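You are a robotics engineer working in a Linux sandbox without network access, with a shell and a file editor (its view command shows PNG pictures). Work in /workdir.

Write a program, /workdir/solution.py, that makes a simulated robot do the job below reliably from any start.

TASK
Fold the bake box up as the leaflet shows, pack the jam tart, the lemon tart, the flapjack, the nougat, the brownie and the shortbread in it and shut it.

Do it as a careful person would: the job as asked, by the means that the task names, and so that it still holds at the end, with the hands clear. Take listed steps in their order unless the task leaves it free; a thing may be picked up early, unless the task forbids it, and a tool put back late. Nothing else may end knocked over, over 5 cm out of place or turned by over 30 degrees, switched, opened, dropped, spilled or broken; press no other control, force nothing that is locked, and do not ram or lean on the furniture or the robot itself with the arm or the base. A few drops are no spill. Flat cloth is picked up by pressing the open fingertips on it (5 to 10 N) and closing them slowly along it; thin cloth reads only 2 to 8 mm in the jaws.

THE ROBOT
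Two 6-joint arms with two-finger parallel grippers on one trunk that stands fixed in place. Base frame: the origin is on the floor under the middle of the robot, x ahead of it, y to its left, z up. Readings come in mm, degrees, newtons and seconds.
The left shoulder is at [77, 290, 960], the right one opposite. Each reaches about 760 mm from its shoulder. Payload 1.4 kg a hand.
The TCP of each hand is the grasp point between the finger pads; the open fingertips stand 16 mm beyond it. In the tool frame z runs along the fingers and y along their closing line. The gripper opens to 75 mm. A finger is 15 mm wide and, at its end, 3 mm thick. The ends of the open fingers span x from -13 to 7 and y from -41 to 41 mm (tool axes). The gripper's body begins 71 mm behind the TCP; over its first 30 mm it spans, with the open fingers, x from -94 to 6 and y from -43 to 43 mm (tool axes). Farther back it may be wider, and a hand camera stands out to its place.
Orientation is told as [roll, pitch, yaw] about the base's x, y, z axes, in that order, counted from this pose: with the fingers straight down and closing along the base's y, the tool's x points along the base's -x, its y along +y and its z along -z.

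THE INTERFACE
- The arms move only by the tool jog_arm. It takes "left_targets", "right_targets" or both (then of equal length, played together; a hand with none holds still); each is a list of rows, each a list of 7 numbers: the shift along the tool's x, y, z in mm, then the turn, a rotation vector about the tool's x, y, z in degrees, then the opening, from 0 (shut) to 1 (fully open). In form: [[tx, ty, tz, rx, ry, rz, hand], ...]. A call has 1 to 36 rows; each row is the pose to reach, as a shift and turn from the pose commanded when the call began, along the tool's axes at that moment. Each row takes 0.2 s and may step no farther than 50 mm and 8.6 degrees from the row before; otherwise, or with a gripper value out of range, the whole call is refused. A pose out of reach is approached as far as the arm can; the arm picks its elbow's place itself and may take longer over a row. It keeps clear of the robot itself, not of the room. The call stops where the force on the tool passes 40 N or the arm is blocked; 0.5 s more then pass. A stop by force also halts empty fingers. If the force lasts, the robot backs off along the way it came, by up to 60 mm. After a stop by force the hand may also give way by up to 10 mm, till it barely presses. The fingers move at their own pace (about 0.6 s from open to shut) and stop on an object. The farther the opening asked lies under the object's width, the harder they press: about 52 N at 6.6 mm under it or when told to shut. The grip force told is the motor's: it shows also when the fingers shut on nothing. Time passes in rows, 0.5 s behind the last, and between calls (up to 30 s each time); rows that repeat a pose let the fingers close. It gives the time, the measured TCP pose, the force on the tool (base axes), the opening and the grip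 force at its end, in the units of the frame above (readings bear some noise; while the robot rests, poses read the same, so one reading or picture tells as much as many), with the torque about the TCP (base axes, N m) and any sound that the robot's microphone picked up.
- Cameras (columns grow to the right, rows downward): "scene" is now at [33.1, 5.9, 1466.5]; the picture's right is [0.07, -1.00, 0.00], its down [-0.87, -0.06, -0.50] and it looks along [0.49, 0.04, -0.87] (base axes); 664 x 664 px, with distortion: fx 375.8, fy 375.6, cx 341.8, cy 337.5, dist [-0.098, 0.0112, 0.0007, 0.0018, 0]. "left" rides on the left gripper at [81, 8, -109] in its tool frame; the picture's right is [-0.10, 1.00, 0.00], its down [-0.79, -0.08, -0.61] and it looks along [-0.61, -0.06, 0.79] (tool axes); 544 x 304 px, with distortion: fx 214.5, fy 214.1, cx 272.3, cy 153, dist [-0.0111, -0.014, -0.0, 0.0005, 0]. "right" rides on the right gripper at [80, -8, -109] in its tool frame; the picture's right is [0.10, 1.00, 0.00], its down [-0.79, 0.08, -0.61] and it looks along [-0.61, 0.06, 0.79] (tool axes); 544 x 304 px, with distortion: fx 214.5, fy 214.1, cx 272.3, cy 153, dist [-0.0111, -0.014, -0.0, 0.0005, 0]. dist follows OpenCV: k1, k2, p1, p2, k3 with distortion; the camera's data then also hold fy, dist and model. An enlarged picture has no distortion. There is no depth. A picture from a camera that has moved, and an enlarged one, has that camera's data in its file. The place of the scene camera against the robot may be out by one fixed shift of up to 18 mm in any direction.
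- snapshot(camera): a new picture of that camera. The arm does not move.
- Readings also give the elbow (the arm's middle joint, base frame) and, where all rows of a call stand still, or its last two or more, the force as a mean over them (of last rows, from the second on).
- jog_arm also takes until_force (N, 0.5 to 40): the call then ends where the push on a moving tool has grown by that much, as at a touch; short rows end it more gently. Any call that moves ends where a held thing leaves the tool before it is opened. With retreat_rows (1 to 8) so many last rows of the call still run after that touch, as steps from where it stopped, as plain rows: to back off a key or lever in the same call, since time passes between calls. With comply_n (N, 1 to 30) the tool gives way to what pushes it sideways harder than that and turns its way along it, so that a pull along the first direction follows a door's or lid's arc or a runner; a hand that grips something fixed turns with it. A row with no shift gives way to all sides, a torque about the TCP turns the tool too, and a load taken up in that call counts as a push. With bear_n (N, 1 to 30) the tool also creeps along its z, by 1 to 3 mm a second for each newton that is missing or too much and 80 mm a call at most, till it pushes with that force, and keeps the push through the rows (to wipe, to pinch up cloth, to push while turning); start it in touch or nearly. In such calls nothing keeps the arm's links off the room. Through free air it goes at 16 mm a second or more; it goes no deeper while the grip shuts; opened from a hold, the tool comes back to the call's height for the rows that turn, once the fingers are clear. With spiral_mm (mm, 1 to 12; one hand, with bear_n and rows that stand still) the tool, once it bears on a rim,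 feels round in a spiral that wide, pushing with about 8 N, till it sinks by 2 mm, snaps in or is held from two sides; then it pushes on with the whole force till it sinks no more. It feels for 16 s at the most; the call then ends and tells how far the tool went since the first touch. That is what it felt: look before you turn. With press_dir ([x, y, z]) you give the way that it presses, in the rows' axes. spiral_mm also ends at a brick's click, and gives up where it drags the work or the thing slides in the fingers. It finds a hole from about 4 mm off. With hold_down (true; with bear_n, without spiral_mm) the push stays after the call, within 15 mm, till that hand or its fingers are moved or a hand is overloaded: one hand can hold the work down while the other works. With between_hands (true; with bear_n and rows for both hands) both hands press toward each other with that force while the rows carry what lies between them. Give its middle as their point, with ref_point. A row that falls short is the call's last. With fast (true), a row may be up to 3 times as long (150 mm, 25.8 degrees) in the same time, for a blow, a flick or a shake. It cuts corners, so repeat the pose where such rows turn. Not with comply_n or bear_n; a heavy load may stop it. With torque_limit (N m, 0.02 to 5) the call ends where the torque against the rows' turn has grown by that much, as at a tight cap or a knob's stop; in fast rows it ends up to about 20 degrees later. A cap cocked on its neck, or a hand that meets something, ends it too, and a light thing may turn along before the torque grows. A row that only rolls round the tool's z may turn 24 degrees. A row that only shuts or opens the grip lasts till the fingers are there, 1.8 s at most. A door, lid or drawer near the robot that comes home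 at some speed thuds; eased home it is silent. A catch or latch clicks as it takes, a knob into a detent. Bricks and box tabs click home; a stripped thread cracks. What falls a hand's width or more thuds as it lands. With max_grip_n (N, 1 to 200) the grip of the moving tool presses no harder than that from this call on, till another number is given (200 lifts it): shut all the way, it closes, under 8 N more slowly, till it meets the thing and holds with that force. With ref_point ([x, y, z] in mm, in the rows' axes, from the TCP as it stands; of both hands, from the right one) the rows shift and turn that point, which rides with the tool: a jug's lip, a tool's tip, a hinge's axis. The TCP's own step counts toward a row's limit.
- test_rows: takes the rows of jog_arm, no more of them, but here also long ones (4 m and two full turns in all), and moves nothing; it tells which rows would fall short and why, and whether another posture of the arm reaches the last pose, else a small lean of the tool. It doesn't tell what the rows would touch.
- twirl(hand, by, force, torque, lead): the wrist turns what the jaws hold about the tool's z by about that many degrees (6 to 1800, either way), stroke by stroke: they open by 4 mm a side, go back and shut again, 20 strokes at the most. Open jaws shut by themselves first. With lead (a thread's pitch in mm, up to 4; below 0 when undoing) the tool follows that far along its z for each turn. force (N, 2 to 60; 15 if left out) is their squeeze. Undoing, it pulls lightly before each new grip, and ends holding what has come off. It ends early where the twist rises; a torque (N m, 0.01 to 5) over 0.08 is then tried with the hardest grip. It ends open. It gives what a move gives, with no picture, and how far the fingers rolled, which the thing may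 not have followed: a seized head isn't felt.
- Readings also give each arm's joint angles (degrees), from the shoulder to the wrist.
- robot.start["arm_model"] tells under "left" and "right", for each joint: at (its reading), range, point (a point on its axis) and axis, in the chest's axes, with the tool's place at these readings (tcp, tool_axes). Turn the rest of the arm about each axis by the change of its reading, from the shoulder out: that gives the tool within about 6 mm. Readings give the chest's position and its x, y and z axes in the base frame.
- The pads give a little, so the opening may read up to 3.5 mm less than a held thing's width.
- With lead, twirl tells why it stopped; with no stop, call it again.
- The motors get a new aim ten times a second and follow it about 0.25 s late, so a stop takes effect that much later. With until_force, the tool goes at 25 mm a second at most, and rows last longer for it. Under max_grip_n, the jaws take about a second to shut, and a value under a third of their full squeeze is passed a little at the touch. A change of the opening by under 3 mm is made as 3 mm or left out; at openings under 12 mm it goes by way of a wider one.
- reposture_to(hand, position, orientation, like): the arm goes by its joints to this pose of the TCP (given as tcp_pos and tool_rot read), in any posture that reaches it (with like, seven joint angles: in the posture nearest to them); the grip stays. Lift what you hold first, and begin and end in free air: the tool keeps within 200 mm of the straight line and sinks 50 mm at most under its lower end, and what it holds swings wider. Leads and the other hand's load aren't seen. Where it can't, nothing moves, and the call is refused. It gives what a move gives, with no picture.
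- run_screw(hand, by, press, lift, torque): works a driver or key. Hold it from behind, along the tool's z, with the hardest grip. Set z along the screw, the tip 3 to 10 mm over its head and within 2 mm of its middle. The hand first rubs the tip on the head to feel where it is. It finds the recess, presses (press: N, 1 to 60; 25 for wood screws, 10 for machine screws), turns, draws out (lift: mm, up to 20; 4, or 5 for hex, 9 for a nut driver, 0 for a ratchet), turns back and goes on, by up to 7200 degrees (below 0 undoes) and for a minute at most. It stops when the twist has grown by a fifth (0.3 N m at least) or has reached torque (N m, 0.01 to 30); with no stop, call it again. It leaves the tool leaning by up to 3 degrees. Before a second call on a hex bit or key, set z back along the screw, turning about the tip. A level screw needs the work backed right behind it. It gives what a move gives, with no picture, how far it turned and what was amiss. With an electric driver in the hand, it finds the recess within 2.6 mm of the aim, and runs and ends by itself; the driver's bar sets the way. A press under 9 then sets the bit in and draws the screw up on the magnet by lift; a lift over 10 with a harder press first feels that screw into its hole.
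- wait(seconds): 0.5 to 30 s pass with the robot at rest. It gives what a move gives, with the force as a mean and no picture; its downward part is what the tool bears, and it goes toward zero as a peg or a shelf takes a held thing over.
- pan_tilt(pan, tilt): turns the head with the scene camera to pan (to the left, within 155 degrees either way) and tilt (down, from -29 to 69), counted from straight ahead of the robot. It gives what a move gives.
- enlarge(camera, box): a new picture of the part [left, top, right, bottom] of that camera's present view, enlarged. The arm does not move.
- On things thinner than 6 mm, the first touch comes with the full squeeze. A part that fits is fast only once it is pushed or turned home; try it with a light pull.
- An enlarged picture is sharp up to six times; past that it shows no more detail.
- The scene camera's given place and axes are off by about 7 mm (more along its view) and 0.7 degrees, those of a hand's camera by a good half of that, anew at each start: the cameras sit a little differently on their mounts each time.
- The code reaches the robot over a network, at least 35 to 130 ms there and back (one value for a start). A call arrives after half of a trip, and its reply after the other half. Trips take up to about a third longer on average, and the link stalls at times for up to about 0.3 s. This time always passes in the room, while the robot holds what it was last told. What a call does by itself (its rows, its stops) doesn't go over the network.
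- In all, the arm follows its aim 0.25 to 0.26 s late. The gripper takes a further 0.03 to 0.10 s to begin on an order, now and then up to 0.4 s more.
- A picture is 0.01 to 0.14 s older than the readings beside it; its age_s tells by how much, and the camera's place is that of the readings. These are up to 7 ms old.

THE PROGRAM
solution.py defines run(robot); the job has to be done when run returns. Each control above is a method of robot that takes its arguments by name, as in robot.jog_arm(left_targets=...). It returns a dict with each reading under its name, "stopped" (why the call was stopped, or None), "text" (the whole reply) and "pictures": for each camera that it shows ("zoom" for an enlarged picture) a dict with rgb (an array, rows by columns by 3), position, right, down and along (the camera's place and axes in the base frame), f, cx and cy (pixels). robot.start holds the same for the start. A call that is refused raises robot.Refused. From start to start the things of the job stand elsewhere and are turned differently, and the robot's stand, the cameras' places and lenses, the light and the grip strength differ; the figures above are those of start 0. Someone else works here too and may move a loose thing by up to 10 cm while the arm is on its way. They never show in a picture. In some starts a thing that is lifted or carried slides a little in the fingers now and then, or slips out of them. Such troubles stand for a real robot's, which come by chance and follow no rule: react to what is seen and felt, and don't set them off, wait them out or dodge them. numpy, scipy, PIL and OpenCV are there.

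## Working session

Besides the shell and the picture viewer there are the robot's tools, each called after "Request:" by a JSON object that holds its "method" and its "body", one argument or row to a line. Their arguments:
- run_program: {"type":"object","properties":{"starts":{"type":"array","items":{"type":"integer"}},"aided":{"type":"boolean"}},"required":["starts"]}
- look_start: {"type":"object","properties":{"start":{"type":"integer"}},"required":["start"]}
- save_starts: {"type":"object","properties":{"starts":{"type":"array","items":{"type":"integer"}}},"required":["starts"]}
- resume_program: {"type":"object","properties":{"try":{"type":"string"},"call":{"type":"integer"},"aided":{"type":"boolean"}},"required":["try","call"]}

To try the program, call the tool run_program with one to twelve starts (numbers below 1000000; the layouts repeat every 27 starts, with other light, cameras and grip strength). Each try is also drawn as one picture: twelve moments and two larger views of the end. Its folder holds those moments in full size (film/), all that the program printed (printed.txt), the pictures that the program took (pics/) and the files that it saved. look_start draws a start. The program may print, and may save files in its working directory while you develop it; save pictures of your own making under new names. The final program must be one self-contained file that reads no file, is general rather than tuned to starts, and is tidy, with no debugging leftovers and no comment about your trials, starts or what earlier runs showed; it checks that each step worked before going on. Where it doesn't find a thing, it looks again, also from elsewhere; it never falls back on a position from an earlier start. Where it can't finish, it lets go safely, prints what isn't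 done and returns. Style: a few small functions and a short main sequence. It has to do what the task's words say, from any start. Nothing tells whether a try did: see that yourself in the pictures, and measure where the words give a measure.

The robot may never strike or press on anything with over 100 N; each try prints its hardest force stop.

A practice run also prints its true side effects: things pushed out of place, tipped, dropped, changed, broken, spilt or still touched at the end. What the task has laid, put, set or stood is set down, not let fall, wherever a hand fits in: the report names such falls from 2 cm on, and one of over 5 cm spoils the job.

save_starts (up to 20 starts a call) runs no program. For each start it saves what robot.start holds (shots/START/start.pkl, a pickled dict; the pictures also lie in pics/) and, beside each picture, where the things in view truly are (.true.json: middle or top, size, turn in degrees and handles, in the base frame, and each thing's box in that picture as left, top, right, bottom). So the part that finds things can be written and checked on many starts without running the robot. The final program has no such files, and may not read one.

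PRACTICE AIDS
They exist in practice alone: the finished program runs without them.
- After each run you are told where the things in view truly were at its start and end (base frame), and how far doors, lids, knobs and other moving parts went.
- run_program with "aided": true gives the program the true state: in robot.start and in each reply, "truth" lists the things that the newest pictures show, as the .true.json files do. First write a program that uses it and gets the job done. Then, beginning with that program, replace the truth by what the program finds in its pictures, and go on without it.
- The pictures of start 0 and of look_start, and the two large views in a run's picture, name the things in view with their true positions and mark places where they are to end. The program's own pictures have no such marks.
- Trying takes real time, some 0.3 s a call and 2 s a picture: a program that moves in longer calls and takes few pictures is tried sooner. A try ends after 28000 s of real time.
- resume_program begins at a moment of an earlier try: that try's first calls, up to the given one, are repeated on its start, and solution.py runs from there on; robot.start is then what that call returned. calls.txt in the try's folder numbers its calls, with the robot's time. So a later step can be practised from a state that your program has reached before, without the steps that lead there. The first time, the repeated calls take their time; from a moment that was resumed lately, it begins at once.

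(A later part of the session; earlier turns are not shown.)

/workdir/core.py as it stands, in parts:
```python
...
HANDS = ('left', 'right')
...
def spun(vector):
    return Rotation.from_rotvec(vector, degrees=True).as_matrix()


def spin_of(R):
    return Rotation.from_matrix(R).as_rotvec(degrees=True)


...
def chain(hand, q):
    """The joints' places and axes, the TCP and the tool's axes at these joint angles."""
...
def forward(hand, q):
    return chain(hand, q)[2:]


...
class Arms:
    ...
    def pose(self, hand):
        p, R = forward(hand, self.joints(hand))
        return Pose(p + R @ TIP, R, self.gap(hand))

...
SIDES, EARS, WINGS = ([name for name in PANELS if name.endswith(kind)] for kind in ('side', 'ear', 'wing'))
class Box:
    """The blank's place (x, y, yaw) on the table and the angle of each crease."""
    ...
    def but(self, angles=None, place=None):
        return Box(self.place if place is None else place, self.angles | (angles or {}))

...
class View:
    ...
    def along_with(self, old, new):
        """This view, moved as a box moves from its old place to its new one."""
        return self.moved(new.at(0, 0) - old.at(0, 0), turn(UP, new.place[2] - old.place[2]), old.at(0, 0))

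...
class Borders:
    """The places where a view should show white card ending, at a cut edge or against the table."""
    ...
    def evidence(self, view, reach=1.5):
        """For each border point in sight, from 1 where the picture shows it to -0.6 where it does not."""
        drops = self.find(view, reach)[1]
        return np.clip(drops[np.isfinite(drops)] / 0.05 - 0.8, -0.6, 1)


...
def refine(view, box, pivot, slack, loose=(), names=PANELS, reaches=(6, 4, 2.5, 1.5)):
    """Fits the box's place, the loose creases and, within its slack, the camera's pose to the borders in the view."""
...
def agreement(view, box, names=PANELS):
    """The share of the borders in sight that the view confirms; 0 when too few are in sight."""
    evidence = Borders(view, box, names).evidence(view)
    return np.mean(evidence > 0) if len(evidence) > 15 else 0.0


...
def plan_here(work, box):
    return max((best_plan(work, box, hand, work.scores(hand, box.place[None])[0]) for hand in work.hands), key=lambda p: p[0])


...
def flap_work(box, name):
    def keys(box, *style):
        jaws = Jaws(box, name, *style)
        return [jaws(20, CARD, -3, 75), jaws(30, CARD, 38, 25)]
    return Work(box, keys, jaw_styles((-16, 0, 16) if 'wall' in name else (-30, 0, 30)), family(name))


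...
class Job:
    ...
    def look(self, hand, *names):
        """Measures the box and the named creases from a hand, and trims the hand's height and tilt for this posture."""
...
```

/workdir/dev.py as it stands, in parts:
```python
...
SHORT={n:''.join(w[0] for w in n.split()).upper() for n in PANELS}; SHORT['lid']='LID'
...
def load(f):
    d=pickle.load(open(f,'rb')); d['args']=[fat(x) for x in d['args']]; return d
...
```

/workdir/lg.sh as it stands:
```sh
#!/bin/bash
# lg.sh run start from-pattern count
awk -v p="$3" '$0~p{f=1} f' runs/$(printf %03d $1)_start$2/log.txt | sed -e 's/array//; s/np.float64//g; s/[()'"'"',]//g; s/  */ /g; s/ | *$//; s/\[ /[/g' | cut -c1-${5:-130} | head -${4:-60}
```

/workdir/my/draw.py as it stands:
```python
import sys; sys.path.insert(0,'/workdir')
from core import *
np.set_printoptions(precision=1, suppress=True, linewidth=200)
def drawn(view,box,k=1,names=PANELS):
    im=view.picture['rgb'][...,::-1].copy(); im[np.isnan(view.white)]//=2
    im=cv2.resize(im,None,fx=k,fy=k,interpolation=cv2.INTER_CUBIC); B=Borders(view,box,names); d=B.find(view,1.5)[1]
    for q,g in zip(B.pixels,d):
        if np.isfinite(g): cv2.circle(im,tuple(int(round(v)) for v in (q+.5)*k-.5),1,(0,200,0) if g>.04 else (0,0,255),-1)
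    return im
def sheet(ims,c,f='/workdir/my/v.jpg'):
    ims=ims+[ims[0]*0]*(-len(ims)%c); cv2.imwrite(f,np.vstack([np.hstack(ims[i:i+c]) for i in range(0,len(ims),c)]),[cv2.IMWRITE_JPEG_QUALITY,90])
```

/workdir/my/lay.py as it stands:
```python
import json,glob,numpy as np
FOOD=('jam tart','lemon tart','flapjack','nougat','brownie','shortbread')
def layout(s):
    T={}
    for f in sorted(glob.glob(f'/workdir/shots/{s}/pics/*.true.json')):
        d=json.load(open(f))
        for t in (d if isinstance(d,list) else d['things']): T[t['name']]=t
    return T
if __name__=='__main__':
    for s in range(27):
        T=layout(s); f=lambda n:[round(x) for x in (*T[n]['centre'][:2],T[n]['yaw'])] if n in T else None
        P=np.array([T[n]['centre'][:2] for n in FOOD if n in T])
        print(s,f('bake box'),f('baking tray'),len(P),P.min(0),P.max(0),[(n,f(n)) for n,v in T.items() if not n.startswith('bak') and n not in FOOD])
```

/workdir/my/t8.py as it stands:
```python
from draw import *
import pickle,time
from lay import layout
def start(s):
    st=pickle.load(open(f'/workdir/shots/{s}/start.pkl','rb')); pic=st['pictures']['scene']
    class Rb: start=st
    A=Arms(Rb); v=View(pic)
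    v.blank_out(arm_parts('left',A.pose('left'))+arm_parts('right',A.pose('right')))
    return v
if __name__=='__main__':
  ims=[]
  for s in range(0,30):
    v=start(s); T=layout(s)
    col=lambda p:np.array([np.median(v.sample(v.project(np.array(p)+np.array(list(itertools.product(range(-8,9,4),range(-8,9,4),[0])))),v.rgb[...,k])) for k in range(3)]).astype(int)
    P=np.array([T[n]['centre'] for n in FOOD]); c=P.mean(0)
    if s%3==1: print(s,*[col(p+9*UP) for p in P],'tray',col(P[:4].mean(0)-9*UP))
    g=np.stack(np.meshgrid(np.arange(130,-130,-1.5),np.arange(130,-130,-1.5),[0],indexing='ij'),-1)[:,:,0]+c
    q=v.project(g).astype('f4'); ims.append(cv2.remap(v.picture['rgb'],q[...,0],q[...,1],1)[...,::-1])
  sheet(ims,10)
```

```bash
cd /workdir && ./lg.sh 64 19 "wall top" 60 110 | grep -v "look" ; echo -----; ./lg.sh 64 21 "fold_ear" 70 110
```

```text
-----
496 #178 == fold_ear left front ear
496 #178 plan 22 right 180 0.6 150 12 40 100 0 0
514 #182 look24 0.79 [6 0 1] z0.9 t0.6
524 #186 look25 0.77 [4 0 1] z3.2 t1.1 LFE=-15
545 #191 look26 0.90 [4 -2 1] z2.7 t0.6 LFE=88 | LFE 89 LS 82 
545 #191 == fold_ear right back ear
563 #194 plan 21 left 120 0 180 12 -40 -115 90 15
570 #197 look27 0.74 [4 -4 2] z0.8 t0.6
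580 #201 look28 0.94 [4 1 0] z0.6 t0.4 RBE=-42
600 #206 look29 0.81 [7 1 1] z1.7 t1.0 RBE=79 | RBE 78 
600 #206 == fold_ear right front ear
620 #209 plan -4 -> 21 [382.1 159.5 -14.1] left right side 1 0
627 #212 look30 0.92 [5 -3 1] z-2.1 t0.7
636 #214 slid | [377 160 -14 1] g 2.5 f 22
640 #217 look31 0.94 [-3 0 3] z-1.5 t0.7
640 #217 plan 21 right 120 0 180 12 -40 100 30 0
650 #221 look32 0.67 [12 -2 1] z0.0 t1.0
661 #225 look33 0.90 [0 -2 2] z1.7 t1.2 RFE=-38
680 #230 look34 0.75 [2 0 0] z2.5 t1.2 RFE=74 | RFE 74 
701 #235 look35 0.84 [4 -1 1] z2.7 t0.8 RFE=88 | RFE 82 RS 85 
701 #235 == fold_ear left back ear
716 #238 plan 24 left 180 0.6 0 0 40 -115 120 30
722 #241 look36 0.77 [5 0 1] z1.3 t0.2
733 #245 look37 0.85 [-2 5 -1] z-0.3 t0.9 LBE=6
752 #250 look38 0.91 [5 3 0] z1.3 t0.6 LBE=89 | LBE 89 
752 #250 == fold_flap wall top 36
766 #253 plan 23 left -1 0 16 None
773 #256 look39 0.53 [8 3 -2] z0.7 t0.3 WT=14
773 #256 TROUBLE the box is not where it was
784 #263 survey40 0.77 [6 2 0] z0.0 t0.1 WT=-2
784 #263 == fold_flap wall top 36
784 #263 plan 23 left -1 0 16 None
799 #266 look41 0.61 [9 -6 -3] z-0.6 t0.7 WT=13
813 #269 stroke 22.5/19.7 chord 62.5 | WT 4 g 55.0 f 0
819 #273 look42 0.52 [7 0 -2] z-0.4 t0.5 WT=17
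819 #273 TROUBLE the box is not where it was
828 #280 survey43 0.77 [6 2 1] z0.0 t0.1 WT=-0
828 #280 == fold_flap wall top 36
828 #280 plan 23 left -1 0 16 None
842 #283 look44 0.57 [8 -5 -2] z-0.4 t0.6 WT=16
856 #286 STOP stopped in row 24 left hand: the force on the tool passed its limit at 40 N the reading | WT 19 
856 #286 TROUBLE the left arm was stopped: stopped in row 24 left hand: the force on the tool passed its limit
866 #295 survey45 0.77 [7 2 0] z0.0 t0.1 WT=12
866 #295 == fold_flap wall top 36
866 #295 plan 23 left -1 0 16 None
881 #298 look46 0.50 [11 2 -3] z0.8 t0.3 WT=29
881 #298 TROUBLE the box is not where it was
891 #301 END {FW: 0 WT: 18 IW: -1 RFE: 66 RS: 85 LFE: 89 LS: 81 LLW: 0 LBE: 89 LF: 0 LID: 0 BW: 0 RLW: 0 RBE: 
```

```bash
cd /workdir && cat > my/u1.py <<'EOF'
# fit the camera to the TRUE box for every hand look -> my/true_RUN.pkl
from draw import *
from dev import load,SHORT
import glob,time,pickle
from multiprocessing import Pool
def f(fn):
    d=load(fn); view,prior,seen0,box0,pose,names=d['args']
    true=Box(d['true'][:3],d['angles'])
    best=None
    for guess in [true.but(place=box0.place),true]:
        s,b=refine(view,guess,pose.point,(15,15,4,0,0,8,2.5,2.5,0),reaches=(10,6,4,2.5,1.5,1.5))
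        e=Borders(s,b).evidence(s)
        if best is None or e.sum()>best[0]: best=(e.sum(),s,b,np.mean(e>0),len(e))
        if best[3]>.93: break
    _,s,b,ag,n=best
    t=s.along_with(b,true)
    hand=min(HANDS,key=lambda h:np.linalg.norm(forward(h,d['q'][h]+d['zero'][h])[0]-pose.p))
    return dict(fn=fn,ag=ag,n=n,eye=t.eye,axes=t.axes,hand=hand,q=d['q'][hand],zero=d['zero'][hand],tool=(view.in_tool.eye,view.in_tool.axes),place=b.place,old=box0.place,true=d['true'],ag0=agreement(seen0,box0),veye=view.eye,vaxes=view.axes,point=pose.point,angles=d['angles'],names=names)
if __name__=='__main__':
    r=Pool(2).map(f,sorted(glob.glob('/workdir/runs/%s*/*look.pkl'%sys.argv[1])))
    pickle.dump(r,open('/workdir/my/true_%s.pkl'%sys.argv[1],'wb'))
    ag=np.array([x['ag'] for x in r]); print(len(r),np.percentile(ag,[1,5,10,25,50,75])*100, np.percentile([x['ag0'] for x in r],[1,5,10,25,50,75])*100)
    e=np.array([np.linalg.norm((x['old']-x['place'])[:2]) for x in r]); print(np.percentile(e,[25,50,75,90,95,99]))
EOF
cd my && time python3 u1.py 064
```

```text
402 [55.4 77.9 85.1 90.9 95.2 97.8] [45.9 58.9 69.  78.6 87.2 93.2]
[ 0.7  1.8  4.1  6.4 10.6 26.4]
real	1m37.602s
user	3m9.098s
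sys	0m0.874s
```

```bash
cd /workdir && cat > my/u2.py <<'EOF'
from draw import *
import pickle,re,collections
R=[x for x in pickle.load(open('/workdir/my/true_064.pkl','rb')) if x['ag']>.88 and x['n']>60]
G=collections.defaultdict(list)
for x in R: G[(int(re.search(r'start(\d+)',x['fn'])[1]),x['hand'])].append(x)
def torque(hand,q):
    P,Ax,p,Rr=chain(hand,q)
    ms=[(2,(P[1]+P[2])/2,1.5),(3,(P[2]+P[3])/2,1.0),(4,(P[3]+P[4])/2,.45),(5,P[4],.4),(6,p+Rr@[-35,0,-95],.7)]
    return np.array([sum(np.cross(c-P[j],[0,0,-9.81*m])@Ax[j]/1000 for k,c,m in ms if k>j) for j in range(6)])
def err(x,z,m,k=np.zeros(6),b=np.zeros(6)):
    p,Rr=forward(x['hand'],x['q']+z+k*x['tq']+b*np.tanh(x['tq']/.1))
    eye=p+Rr@(x['tool'][0]+m[:3]); axes=x['tool'][1]@spun(m[3:]).T@Rr.T
    return np.r_[x['eye']-eye+150*(x['axes'][2]-axes[2]),spin_of(x['axes'].T@axes)]
for x in R: x['tq']=torque(x['hand'],x['q'])
print('tq std',np.std([x['tq'] for x in R],0),np.mean([x['tq'] for x in R],0))
W=np.array([2,2,2,.5,.5,.5]); S=np.array([1.2,1.5,1.5,2.5,2,2.5,6,6,6,.4,.4,.4])
np.set_printoptions(precision=1)
for key,xs in sorted(G.items()):
    if len(xs)<8: continue
    e0=np.array([np.r_[x['eye']-x['veye']+150*(x['axes'][2]-x['vaxes'][2]),spin_of(x['axes'].T@x['vaxes'])] for x in xs])
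    a=least_squares(lambda v:np.r_[np.concatenate([err(x,v[:6],v[6:12])/W for x in xs]),v/S],np.zeros(12),loss='soft_l1').x
    e1=np.array([err(x,a[:6],a[6:12]) for x in xs])
    S2=np.r_[S,.1,.1,.1,1,1,1,[.5]*6]
    c=least_squares(lambda v:np.r_[np.concatenate([err(x,v[:6],v[6:12],v[12:18],v[18:])/W for x in xs]),v/S2],np.zeros(24),loss='soft_l1').x
    e2=np.array([err(x,c[:6],c[6:12],c[12:18],c[18:]) for x in xs])
    print(key,len(xs),'mean',e0.mean(0),'std',e0.std(0),'| zero',e1.std(0),'| sag',e2.std(0)); print('      k',(c[12:18]*100).round(),'b',(c[18:]*100).round())
EOF
cd my && time python3 u2.py
```

```text
tq std [0.  2.3 0.5 0.2 0.1 0. ] [ 0.   9.9  4.6  0.1 -0.  -0. ]
(0, 'left') 38 mean [ 7.1  2.4  0.2 -0.  -0.   0.2] std [2.2 1.5 1.9 0.5 0.9 0.3] | zero [2.2 2.6 2.  0.5 0.8 0.3] | sag [2.  2.6 1.9 0.5 0.8 0.3]
      k [ -0.  -5.  -2. -20.   5.   3.] b [  0.  14. -14.  34.  26.   8.]
(2, 'left') 53 mean [11.2 -7.2  1.2  0.2  0.3 -1.1] std [3.6 3.2 1.7 0.7 0.4 0.5] | zero [2.6 6.2 2.1 0.6 0.4 0.5] | sag [2.  6.2 1.9 0.6 0.4 0.5]
      k [  0. -10.  -9.  17.   2.   2.] b [  0.  16. -16.  14. -56.   4.]
(2, 'right') 13 mean [12.1 -6.4 -0.4  0.7 -0.2 -1.2] std [8.  3.3 2.4 0.6 1.1 0.7] | zero [7.8 2.7 2.9 0.8 0.8 0.5] | sag [7.8 2.7 2.9 0.7 0.8 0.5]
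      k [  0.  -1.   8.  38. -25. -12.] b [  0.  -6.   9.   1. -23. -36.]
(4, 'right') 41 mean [-6.7 -7.5 -3.7  0.8 -0.7 -0.7] std [5.6 1.8 6.3 1.1 1.9 0.4] | zero [3.5 2.3 4.4 1.  1.8 0.4] | sag [3.4 2.5 3.2 1.  1.7 0.4]
      k [ -0. -23.  -6. 109.  13.  -0.] b [ -0. -10.  14.  70.  23.  -0.]
(18, 'left') 40 mean [ 2.3 -7.5  1.3 -0.  -0.2 -1.2] std [1.7 2.4 1.8 0.3 0.6 0.2] | zero [1.6 2.7 1.8 0.3 0.5 0.2] | sag [1.5 2.5 1.7 0.3 0.5 0.2]
      k [ -0.   8.  -3.  22. -13.   0.] b [ -0.  -6.  -9.  30. -93.   0.]
(19, 'left') 25 mean [-1.3  2.4  1.1 -0.1  0.3  0.6] std [1.3 1.9 1.3 0.7 0.3 0.3] | zero [0.9 1.3 1.  0.6 0.3 0.3] | sag [0.8 1.1 1.  0.5 0.2 0.3]
      k [  0.  -1.   1. -13.  -6.   2.] b [  0.   0.  -1. -61. -52.   5.]
(19, 'right') 21 mean [-1.7  2.1  1.   0.6  0.7  0. ] std [1.1 1.  0.7 0.5 0.4 0.3] | zero [0.7 0.8 0.5 0.4 0.3 0.4] | sag [0.7 0.8 0.6 0.4 0.3 0.4]
      k [  0.   2.   1. -28. -13.  -7.] b [  0.   4.   6.  -2. -15. -18.]
(21, 'left') 30 mean [-4.5  2.3 -1.8  0.6  0.1 -0.4] std [1.6 2.  2.8 0.9 0.4 0.4] | zero [1.3 1.3 2.6 0.6 0.4 0.4] | sag [1.3 1.2 2.5 0.5 0.5 0.4]
      k [ -0.   2.   3.  -9. -35.   5.] b [ -0.  -6.  14. -14. -56.  14.]
(24, 'left') 52 mean [ 1.7 -2.7 -0.5 -0.2  0.3 -0.2] std [2.1 2.  2.1 0.8 0.6 0.2] | zero [1.3 2.3 2.1 0.7 0.5 0.2] | sag [1.2 2.2 2.  0.6 0.5 0.2]
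      k [  0.   5.   0.  98. -29.   1.] b [-0. -3. -6.  2. 13.  3.]
real	0m31.318s
user	0m31.434s
sys	0m0.064s
```

```bash
cd /workdir && cat > my/u3.py <<'EOF'
from draw import *
from dev import load
import pickle,re,collections
R=pickle.load(open('/workdir/my/true_064.pkl','rb'))
G=collections.defaultdict(list)
for x in R: G[int(re.search(r'start(\d+)',x['fn'])[1])].append(x)
for s,xs in sorted(G.items()):
    off=np.median([x['place']-x['true'][:3] for x in xs],0)
    for x in xs:
        e=x['place']-x['true'][:3]-off
        if x['ag']<.8 or np.linalg.norm(e[:2])>9: print(s,x['fn'][-12:-9],x['hand'],'ag %.2f n %d'%(x['ag'],x['n']),e,(x['old']-x['true'][:3]-off),x['names'])
EOF
cd my && python3 u3.py; cat > u4.py <<'EOF'
# draw true-state fits
from draw import *
from dev import load
import pickle
ims=[]
for a in sys.argv[1:]:
    r,s,n=a.split(':'); x=[x for x in pickle.load(open('/workdir/my/true_%03d.pkl'%int(r),'rb')) if '_start%s/%03d_'%(s,int(n)) in x['fn']][0]
    v=load(x['fn'])['args'][0]; v.eye,v.axes=x['eye'],x['axes']
    ims.append(drawn(v,Box(x['true'][:3],x['angles'])))
sheet(ims,min(3,len(ims)))
EOF
python3 u4.py 64:24:67 64:24:70 64:2:78 64:2:61 64:21:39 64:21:41 64:0:39 64:0:47 64:24:58
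```

```text
0 027 left ag 0.73 n 63 [-2.1  1.4 -0.7] [-8.  -2.5 -3.3] ('left front ear',)
0 040 left ag 0.76 n 130 [ 1.6 -4.8  0.2] [ 5.1 -9.7 -1.8] ('wall top',)
0 041 left ag 0.74 n 127 [ 1.4 -4.7  0.4] [  5.1 -10.   -2. ] ('wall top',)
0 042 left ag 0.74 n 126 [ 1.9 -4.5 -0.4] [  5.5 -10.1  -3. ] ('wall top',)
0 057 right ag 0.77 n 78 [-1.6  0.6 -0.1] [ 8.5 12.9 -5.2] ()
0 066 right ag 0.78 n 76 [-1.6 -0.1  0.3] [-5.3  1.9 -0.1] ()
2 009 left ag 0.99 n 167 [ 8.8 -5.2 -0.4] [ 9.6 -6.  -0.8] ('right side',)
2 065 right ag 0.79 n 121 [-3.6  0.8 -0.2] [ -2.3 -13.4   0.3] ('front wall', 'wall top')
2 066 right ag 0.41 n 213 [-9.5  0.6 -0.3] [-1.6 -4.8 -0.3] ('front wall', 'wall top')
2 069 right ag 0.72 n 143 [ 7.1 -8.1 -5.8] [15.6  4.8 -6.6] ('front wall', 'wall top')
2 070 right ag 0.49 n 184 [12.6 -3.7  0.4] [10.3 -3.2  1.6] ('front wall', 'wall top')
2 078 right ag 0.90 n 88 [-25.7 -11.9  -2. ] [ -9.5 -17.8   0.4] ()
2 081 right ag 0.83 n 59 [-26.4 -13.   -1.7] [-11.5  -5.2  -0.9] ()
2 084 right ag 0.73 n 60 [-9.3 -2.8 -1.5] [-27.8  -7.3  -0.8] ()
2 086 left ag 0.73 n 200 [2.4 0.  0.5] [6.2 0.1 1. ] ()
4 044 right ag 0.35 n 91 [ 13.4 -21.5   4.6] [ 16.1 -24.8   3.9] ('right front ear',)
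19 034 left ag 0.70 n 120 [1.4 1.4 0. ] [ 0.6  1.2 -0.2] ()
24 055 right ag 0.76 n 183 [ 2.9 -1.5 -0.2] [ 1.  -8.4 -2.2] ('front wall', 'wall top')
24 058 left ag 0.68 n 147 [ 3.   3.2 -0.1] [14.1 -2.5 -4.2] ('right side',)
24 060 left ag 0.77 n 150 [0.8 0.7 0.3] [0.5 0.8 0.6] ('right side',)
24 067 right ag 0.86 n 106 [-10.1  -8.7   1. ] [-10.3 -16.8   1.6] ()
24 070 right ag 0.82 n 85 [-19.9 -14.4   0.5] [-23.3 -16.3   0.6] ()
24 073 right ag 0.78 n 36 [-12.9 -12.4  -0.5] [-14.  -10.8  -1. ] ()
24 074 right ag 0.55 n 181 [ 0.5 -5.   0.2] [-1.4 -9.7 -0.5] ('front wall', 'wall top')
24 076 left ag 0.77 n 221 [2.1 0.7 0.2] [ 1.8 -0.3  0.1] ()
24 077 right ag 0.67 n 88 [-2.  -6.6  0.1] [-10.8 -14.9   1.4] ()
24 078 right ag 0.54 n 174 [-0.4 -7.4 -0. ] [25.2 -0.4  2.8] ('front wall', 'wall top')
```

View /workdir/my/v.jpg

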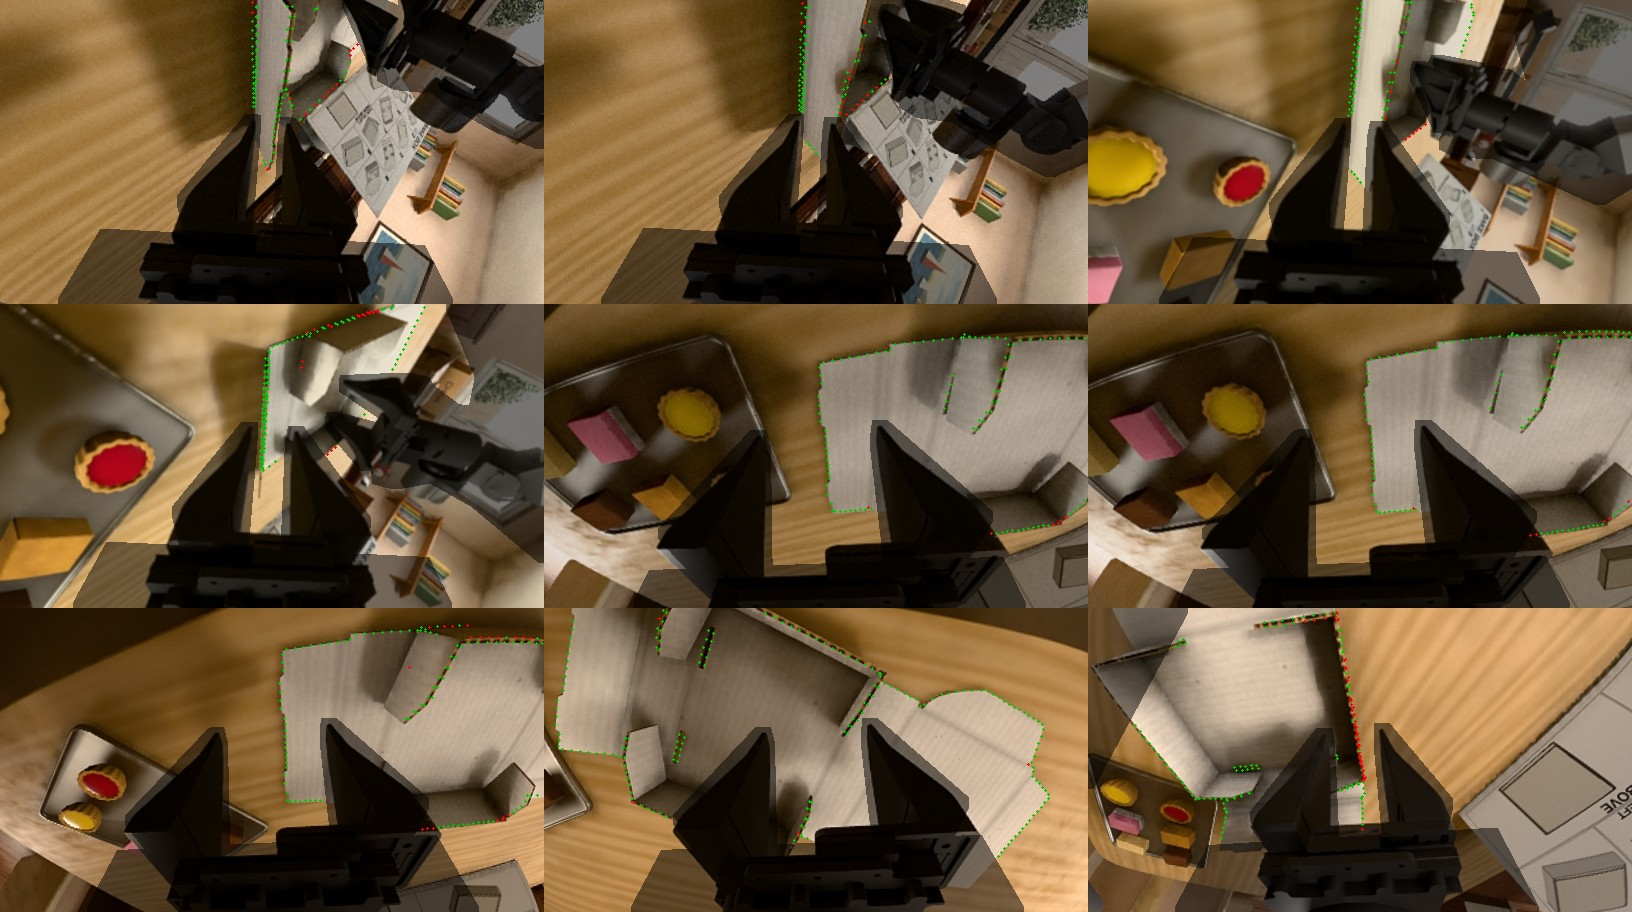

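```bash
cd /workdir && cat my/dry.py; cat > my/u5.py <<'EOF'
from draw import *
import pickle
for s in range(27):
    d=pickle.load(open('/workdir/my/tab%d.pkl'%s,'rb')); box=[x for x in d if isinstance(x,Box)][0]
    print(s,box.place.round(),[(round(p[0]),p[1][0],p[2]) for p in (plan_here(flap_work(box,n),box) for n in SIDES)])
EOF
cd my; python3 u5.py
```

```text
import os; os.environ['OMP_NUM_THREADS']=os.environ['OPENBLAS_NUM_THREADS']='1'
from t8 import *
import core,sys
from multiprocessing import Pool
cv2.setNumThreads(1)
def table(s):
    f='/workdir/my/tab%d.pkl'%s
    if not os.path.exists(f):
        v=start(s); v.blank_out(BOARD); T=layout(s); b=Box((*T['bake box']['centre'][:2],T['bake box']['yaw'])); M=TableMap(v,b); g=M.grid
        P=np.array([T[n]['centre'] for n in FOOD]); c=P.mean(0); ax=np.linalg.svd((P-c)[:,:2])[2]; q=(g-c)[...,:2]@ax.T
        col=v.colours(g); wood=(col[...,0]>150)&(col[...,0]>col[...,2]*1.2)&np.isfinite(v.sample(v.project(g)))
        rows=np.nonzero(opened(wood,9)[:,60:300].sum(1)>25)[0]; front=g[rows.min(),0,0]
        far=max(b.footprint()[:,0].max()+35,640)
        M.top=depth_in((g[...,0]>front)&(g[...,1]>-480)&(g[...,1]<720)); M.things=depth_in((np.abs(q)<[120,85]).all(-1)|((g[...,0]>far)&(g[...,1]>-50)&(g[...,1]<400)))
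        M.front=front; pickle.dump(M,open(f,'wb'))
    return pickle.load(open(f,'rb'))
def one(s):
    log=[]; core.note=lambda t,h=None: log.append(t); core.keep=core.zoom=lambda *a:0
    T=layout(s)
    class Rb:
        class Refused(Exception): pass
    class FA(Arms):
        def __init__(a):
            a.P=dict(PARKED); a.zero={h:np.zeros(6) for h in HANDS}; a.usual_zero=dict(a.zero); a.unsure=set(); a.laden=False; a.told={h:(0,0,75) for h in HANDS}; a.t=0; a.trail=dict(a.zero)
            a.reply={h+'_force':0 for h in HANDS}; a.low=99; a.room=999; a.fake=None
        def read(a,h): return a.P[h].p,a.P[h].R
        def pose(a,h): return a.P[h].shifted(0*UP)
        def gap(a,h): return a.fake or a.P[h].gap
        def wait(a,t): a.t+=t
        def move(a,h,way,step=30,**k):
            a.t+=.6+.2*len(in_steps([(x.p,x.R,x.gap) for x in [a.P[h]]+way],step))
            w=min(way,key=lambda x:reach(h,[x]))
            if reach(h,[w])<a.low:
                q,m=inverse(h,w.p,w.R); a.why=('board' if m>reach(h,[w])+1e-6 else 'j%d=%.0f'%((k:=np.minimum(q-LIMITS[0],LIMITS[1]-q).argmin()),q[k]))+'z%.0f'%(w.p[2]-TABLE)
            a.low=min(a.low,reach(h,way)); idle=arm_balls(other(h),[a.P[other(h)]]); a.room=min(a.room,clearance(arm_balls(h,way[::3]),idle))
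            a.P[h]=way[-1]; a.told[h]=(0,0,way[-1].gap)
    job=Job.__new__(Job); job.robot=Rb; job.arms=A=FA(); job.held=None; job.table=table(s); job.box=Box((*T['bake box']['centre'][:2],T['bake box']['yaw']))
    job.food={n:np.array([*T[n]['centre'][:2],TRAY,T[n]['yaw']]) for n in FOOD}; inb=set()
    cnt={}
    def look(h,*names):
        for n in names:
            cnt[n]=cnt.get(n,0)+1
            if cnt[n]>1 and job.box.angles[n]==0 and n!='lid': job.box=job.box.but({n:{'wall top':45,'front wall':50,'lid flap':58,'back wall':22}.get(n,87)})
    job.look=look; job.survey=lambda *n:job.clear(*HANDS); job.look_at_food=lambda *a:0
    def ff(n):
        job.clear(*HANDS)
        for m in inb: job.food[m]=np.r_[job.box.at(*FOOD[m].slot),0]
    job.find_food=ff
    row=[]; t0=time.time(); slides=0
    for step,*d in steps(job):
        if step is get_ready: continue
        log.clear(); A.low=99; A.room=999; A.fake={roll_front:9,pack:30}.get(step)
        sl=Job.slide
        def slide(*a):
            f,A.fake=A.fake,None; sl(job,*a); A.fake=f
        job.slide=slide
        tag=''.join(w[0] for w in d[0].split()).upper() if d else step.__name__
        try: step(job,*d); err=''
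        except Trouble as e: err=' !!'+str(e)
        if step is pack: inb.add(d[0])
        n=sum('->' in l for l in log); slides+=n; pl=[l for l in log if l.startswith('plan') and '->' not in l]; sc=float(pl[-1].split()[1]) if pl else -99
        if VERB: print(tag,[l for l in log if l.startswith('p')],job.box.place,'low %.0f room %.0f'%(A.low,A.room),err)
        if sc<8 or A.low<-5 or A.room<10 or err: row.append('%s%s(%.0f%s%s)%s'%(tag,'>'*n,sc,' l%.0f %s'%(A.low,A.why) if A.low<-5 else '',' r%.0f'%A.room if A.room<10 else '',err))
        if err: row.append(str(job.box.place)); break
    return '%d f%d %ds cpu%d sl%d %s'%(s,job.table.front,A.t,time.time()-t0,slides,' '.join(row))
S=[int(a) for a in sys.argv[1:]] or range(27); VERB=len(S)==1
if __name__=='__main__':
    for r in (map(one,S) if VERB else Pool(2).imap(one,S)): print(r,flush=True)Traceback (most recent call last):
  File "/workdir/my/u5.py", line 4, in <module>
    d=pickle.load(open('/workdir/my/tab%d.pkl'%s,'rb')); box=[x for x in d if isinstance(x,Box)][0]
                                                                         ^
TypeError: 'TableMap' object is not iterable
```

```bash
cd /workdir && cat > my/u5.py <<'EOF'
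from t8 import *
for s in range(27):
    T=layout(s); box=Box((*T['bake box']['centre'][:2],T['bake box']['yaw'])); M=pickle.load(open('/workdir/my/tab%d.pkl'%s,'rb'))
    print(s,box.place.round(),M.front,*['%d%s%s'%(round(p[0]),p[1][0],str(p[2]).replace(' ','')) for p in (plan_here(flap_work(box,n),box) for n in SIDES)])
EOF
cd my; python3 u5.py
```

```text
0 [484. 207. -30.] 256.0 -4l(-1,-10,0) -10l(1,0,0)
1 [486. 248.  -9.] 260.0 -9l(-1,0,0) -17l(1,0,0)
2 [393. 192.   7.] 244.0 14l(-1,20,0) 25l(1,0,0)
3 [417. 239. -98.] 224.0 25l(1,0,0) 25l(-1,0,0)
4 [462. 114. -40.] 244.0 16r(1,-20,-30) 3r(-1,20,30)
5 [499. 242. -39.] 292.0 -1l(1,-20,0) 7l(1,10,30)
6 [559. 244.  32.] 288.0 -15l(1,10,30) -21l(-1,-10,-30)
7 [506. 220.  11.] 248.0 -8l(1,10,0) -16l(-1,-10,-30)
8 [478. 137. -43.] 240.0 -6l(-1,-10,0) -14l(1,0,30)
9 [374. 188. -71.] 220.0 25l(1,0,0) 25l(-1,0,0)
10 [517. 205. -11.] 260.0 -25l(-1,0,0) -55l(-1,0,0)
11 [394. 178. -37.] 220.0 12l(-1,0,0) 25l(-1,0,0)
12 [469. 206.  51.] 184.0 21l(-1,10,0) 24l(1,0,-30)
13 [485. 149. -37.] 216.0 -10l(-1,-10,0) -22l(1,10,30)
14 [415. 113. -61.] 224.0 10l(1,-20,0) 21l(-1,10,0)
15 [397. 143. -72.] 220.0 21l(1,-10,0) 25l(-1,0,0)
16 [517. 256. -24.] 252.0 -12l(-1,-10,0) -28l(1,10,30)
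17 [ 397.  229. -106.] 220.0 25l(1,0,0) 25l(-1,0,0)
18 [405. 189. -89.] 220.0 25l(1,0,0) 25l(-1,0,0)
19 [ 422.  251. -122.] 248.0 25l(1,0,0) 25l(-1,0,0)
20 [447. 318. -27.] 220.0 10l(1,-20,0) 24l(-1,0,30)
21 [297. 150. -28.] 132.0 -18l(1,10,30) 23l(1,0,0)
22 [335. 365. -68.] 168.0 22l(1,0,30) 25l(-1,0,0)
23 [453. 111.   4.] 304.0 -1l(1,10,30) 9l(-1,-10,-30)
24 [ 287.  206. -101.] 104.0 20l(1,10,30) 15l(-1,-10,-30)
25 [348. 329. -21.] 180.0 9l(1,10,30) 25l(-1,0,0)
26 [345. 235. -15.] 224.0 3l(1,10,30) 25l(-1,0,0)
```

```bash
cd /workdir && ./lg.sh 64 0 "fold_flap" 22 110; echo; ./lg.sh 64 6 "fold_flap" 12 110; ./lg.sh 64 19 "fold_flap" 200 100 | grep -v "look\|over\|stroke"
```

```text
 62 #33 == fold_flap right side 84
 62 #33 plan 1 -> 25 [417.2 184.6 -20.5] left 0 0 0 0
 92 #36 look1 1.00 [-7 -3 -1] z0.2 t0.2
 98 #38 slid | [479 201 -30 0] g 69.3 f 0
102 #41 look2 0.99 [-7 -4 -1] z-1.0 t0.1 | [470 196 -30 0] 
102 #41 plan 8 -> 25 [402.9 172.4 -20.7] left 0 0 0 0
108 #44 look3 1.00 [-7 -2 -1] z0.2 t0.2
115 #46 slid | [463 188 -30 0] g 69.3 f 0
118 #49 look4 0.99 [-7 -4 0] z-1.1 t0.2 | [457 183 -30 0] 
118 #49 plan 13 -> 25 [410. 158.7 -20.2] left 0 0 0 0
124 #52 look5 1.00 [-6 -2 0] z0.0 t0.1
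131 #54 slid | [455 179 -29 0] g 69.3 f 0
135 #57 look6 1.00 [-7 -4 -1] z-1.0 t0.2 | [450 173 -29 0] 
135 #57 plan 15 left 1 0 0 None
141 #60 look7 0.99 [-7 -3 0] z0.9 t0.2 RS=8
154 #63 stroke 19.0/22.3 chord 59.0 | RS 22 [446 176 -30 0] g 50.7 f 0
161 #67 look8 0.99 [-6 -3 0] z-0.0 t0.1 RS=25
174 #70 stroke 22.5/26.4 chord 51.4 | RS 77 g 45.3 f 7
181 #74 look9 0.99 [-7 -2 0] z-0.1 t0.2 RS=41 | RS 40 [444 177 -30 0] 
194 #78 over 21.9 [0.1 -2.2 16.7] | RS 130 g 22.2 f 0
201 #82 look10 0.99 [-6 -3 0] z-0.1 t0.1 RS=71 | RS 71 [442 179 -30 0] 
218 #86 over 34.0 [2.0 0.3 26.7] | RFE -40 RS 152 RBE -40 g 35.1 f 4

 62 #33 == fold_flap left side 84
 62 #33 plan -11 -> 24 [471. 265.4 -77.5] left -40 0 0 0
 96 #36 look1 0.99 [-8 -1 0] z-1.1 t0.2
105 #38 slid | [562 263 31 0] g 69.5 f 0
109 #41 look2 0.36 [-92 25 -119] z2.2 t0.4 | [563 269 30 0] 
109 #41 TROUBLE the box is not where it was
118 #48 survey3 0.19 [37 -11 -84] z0.0 t0.0 LS=66
118 #48 TROUBLE the box is not to be seen
126 #54 survey4 0.18 [43 -12 -87] z0.0 t0.0 LS=64
126 #54 TROUBLE the box is not to be seen
135 #60 survey5 0.19 [36 -10 -84] z0.0 t0.0 LS=66
135 #60 TROUBLE the box is not to be seen
 65 #33 == fold_flap left side 84
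 65 #33 plan 25 left 1 0 0 None
202 #74 == fold_flap right side 84
202 #74 plan 24 left -1 0 30 None
417 #147 == fold_ear left front ear
417 #147 plan 20 left 120 0 180 12 40 100 180 30
470 #160 == fold_ear right back ear
492 #163 plan 16 right 180 0 60 24 -40 215 210 -20
552 #180 == fold_ear left back ear
572 #183 plan -5 -> 24 [403.4 192.2 -86. ] left left side 1 0
589 #188 slid | [402 196 -86 1] g 2.8 f 9
593 #191 plan 24 left 180 0.6 0 0 40 -115 210 30
638 #204 == fold_ear right front ear
657 #207 plan -4 -> 15 [424.4 255.2 -76.5] left left side 1 0
676 #212 slid | LS 89 [425 258 -76 1] g 2.4 f 22
680 #215 plan -11 -> 18 [407.7 271.7 -16.3] left left side 1 0
699 #220 slid | [401 276 -16 1] g 2.4 f 23
702 #223 plan 13 -> 18 [344. 275.2 -7. ] left right side -1 0
721 #228 slid | RS 89 [343 277 -7 1] g 2.4 f 23
724 #231 plan 18 right 120 0 180 24 40 100 330 0
811 #254 TROUBLE the right front ear does not stay folded
828 #263 survey40 0.77 [1 -5 0] z0.0 t0.1 RFE=-35
828 #263 == fold_ear right front ear
828 #263 plan 18 right 120 0 180 24 40 100 330 0
918 #285 TROUBLE the right front ear does not stay folded
935 #294 survey46 0.78 [1 -4 0] z0.0 t0.1 RFE=-35
935 #294 == fold_ear right front ear
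935 #294 plan 18 right 120 0 180 24 40 100 330 0
1024 #316 TROUBLE the right front ear does not stay folded
1041 #325 survey52 0.79 [2 -4 0] z0.0 t0.1 RFE=-36
1041 #325 == fold_ear right front ear
1041 #325 plan 18 right 120 0 180 24 40 100 330 0
1129 #347 TROUBLE the right front ear does not stay folded
1145 #352 END {RS: 87 RFE: -35 RBE: 87 FW: 0 WT: 0 IW: 0 BW: 0 LFE: 76 RLW: 0 LS: 89 LBE: 91 LLW: 0 
```

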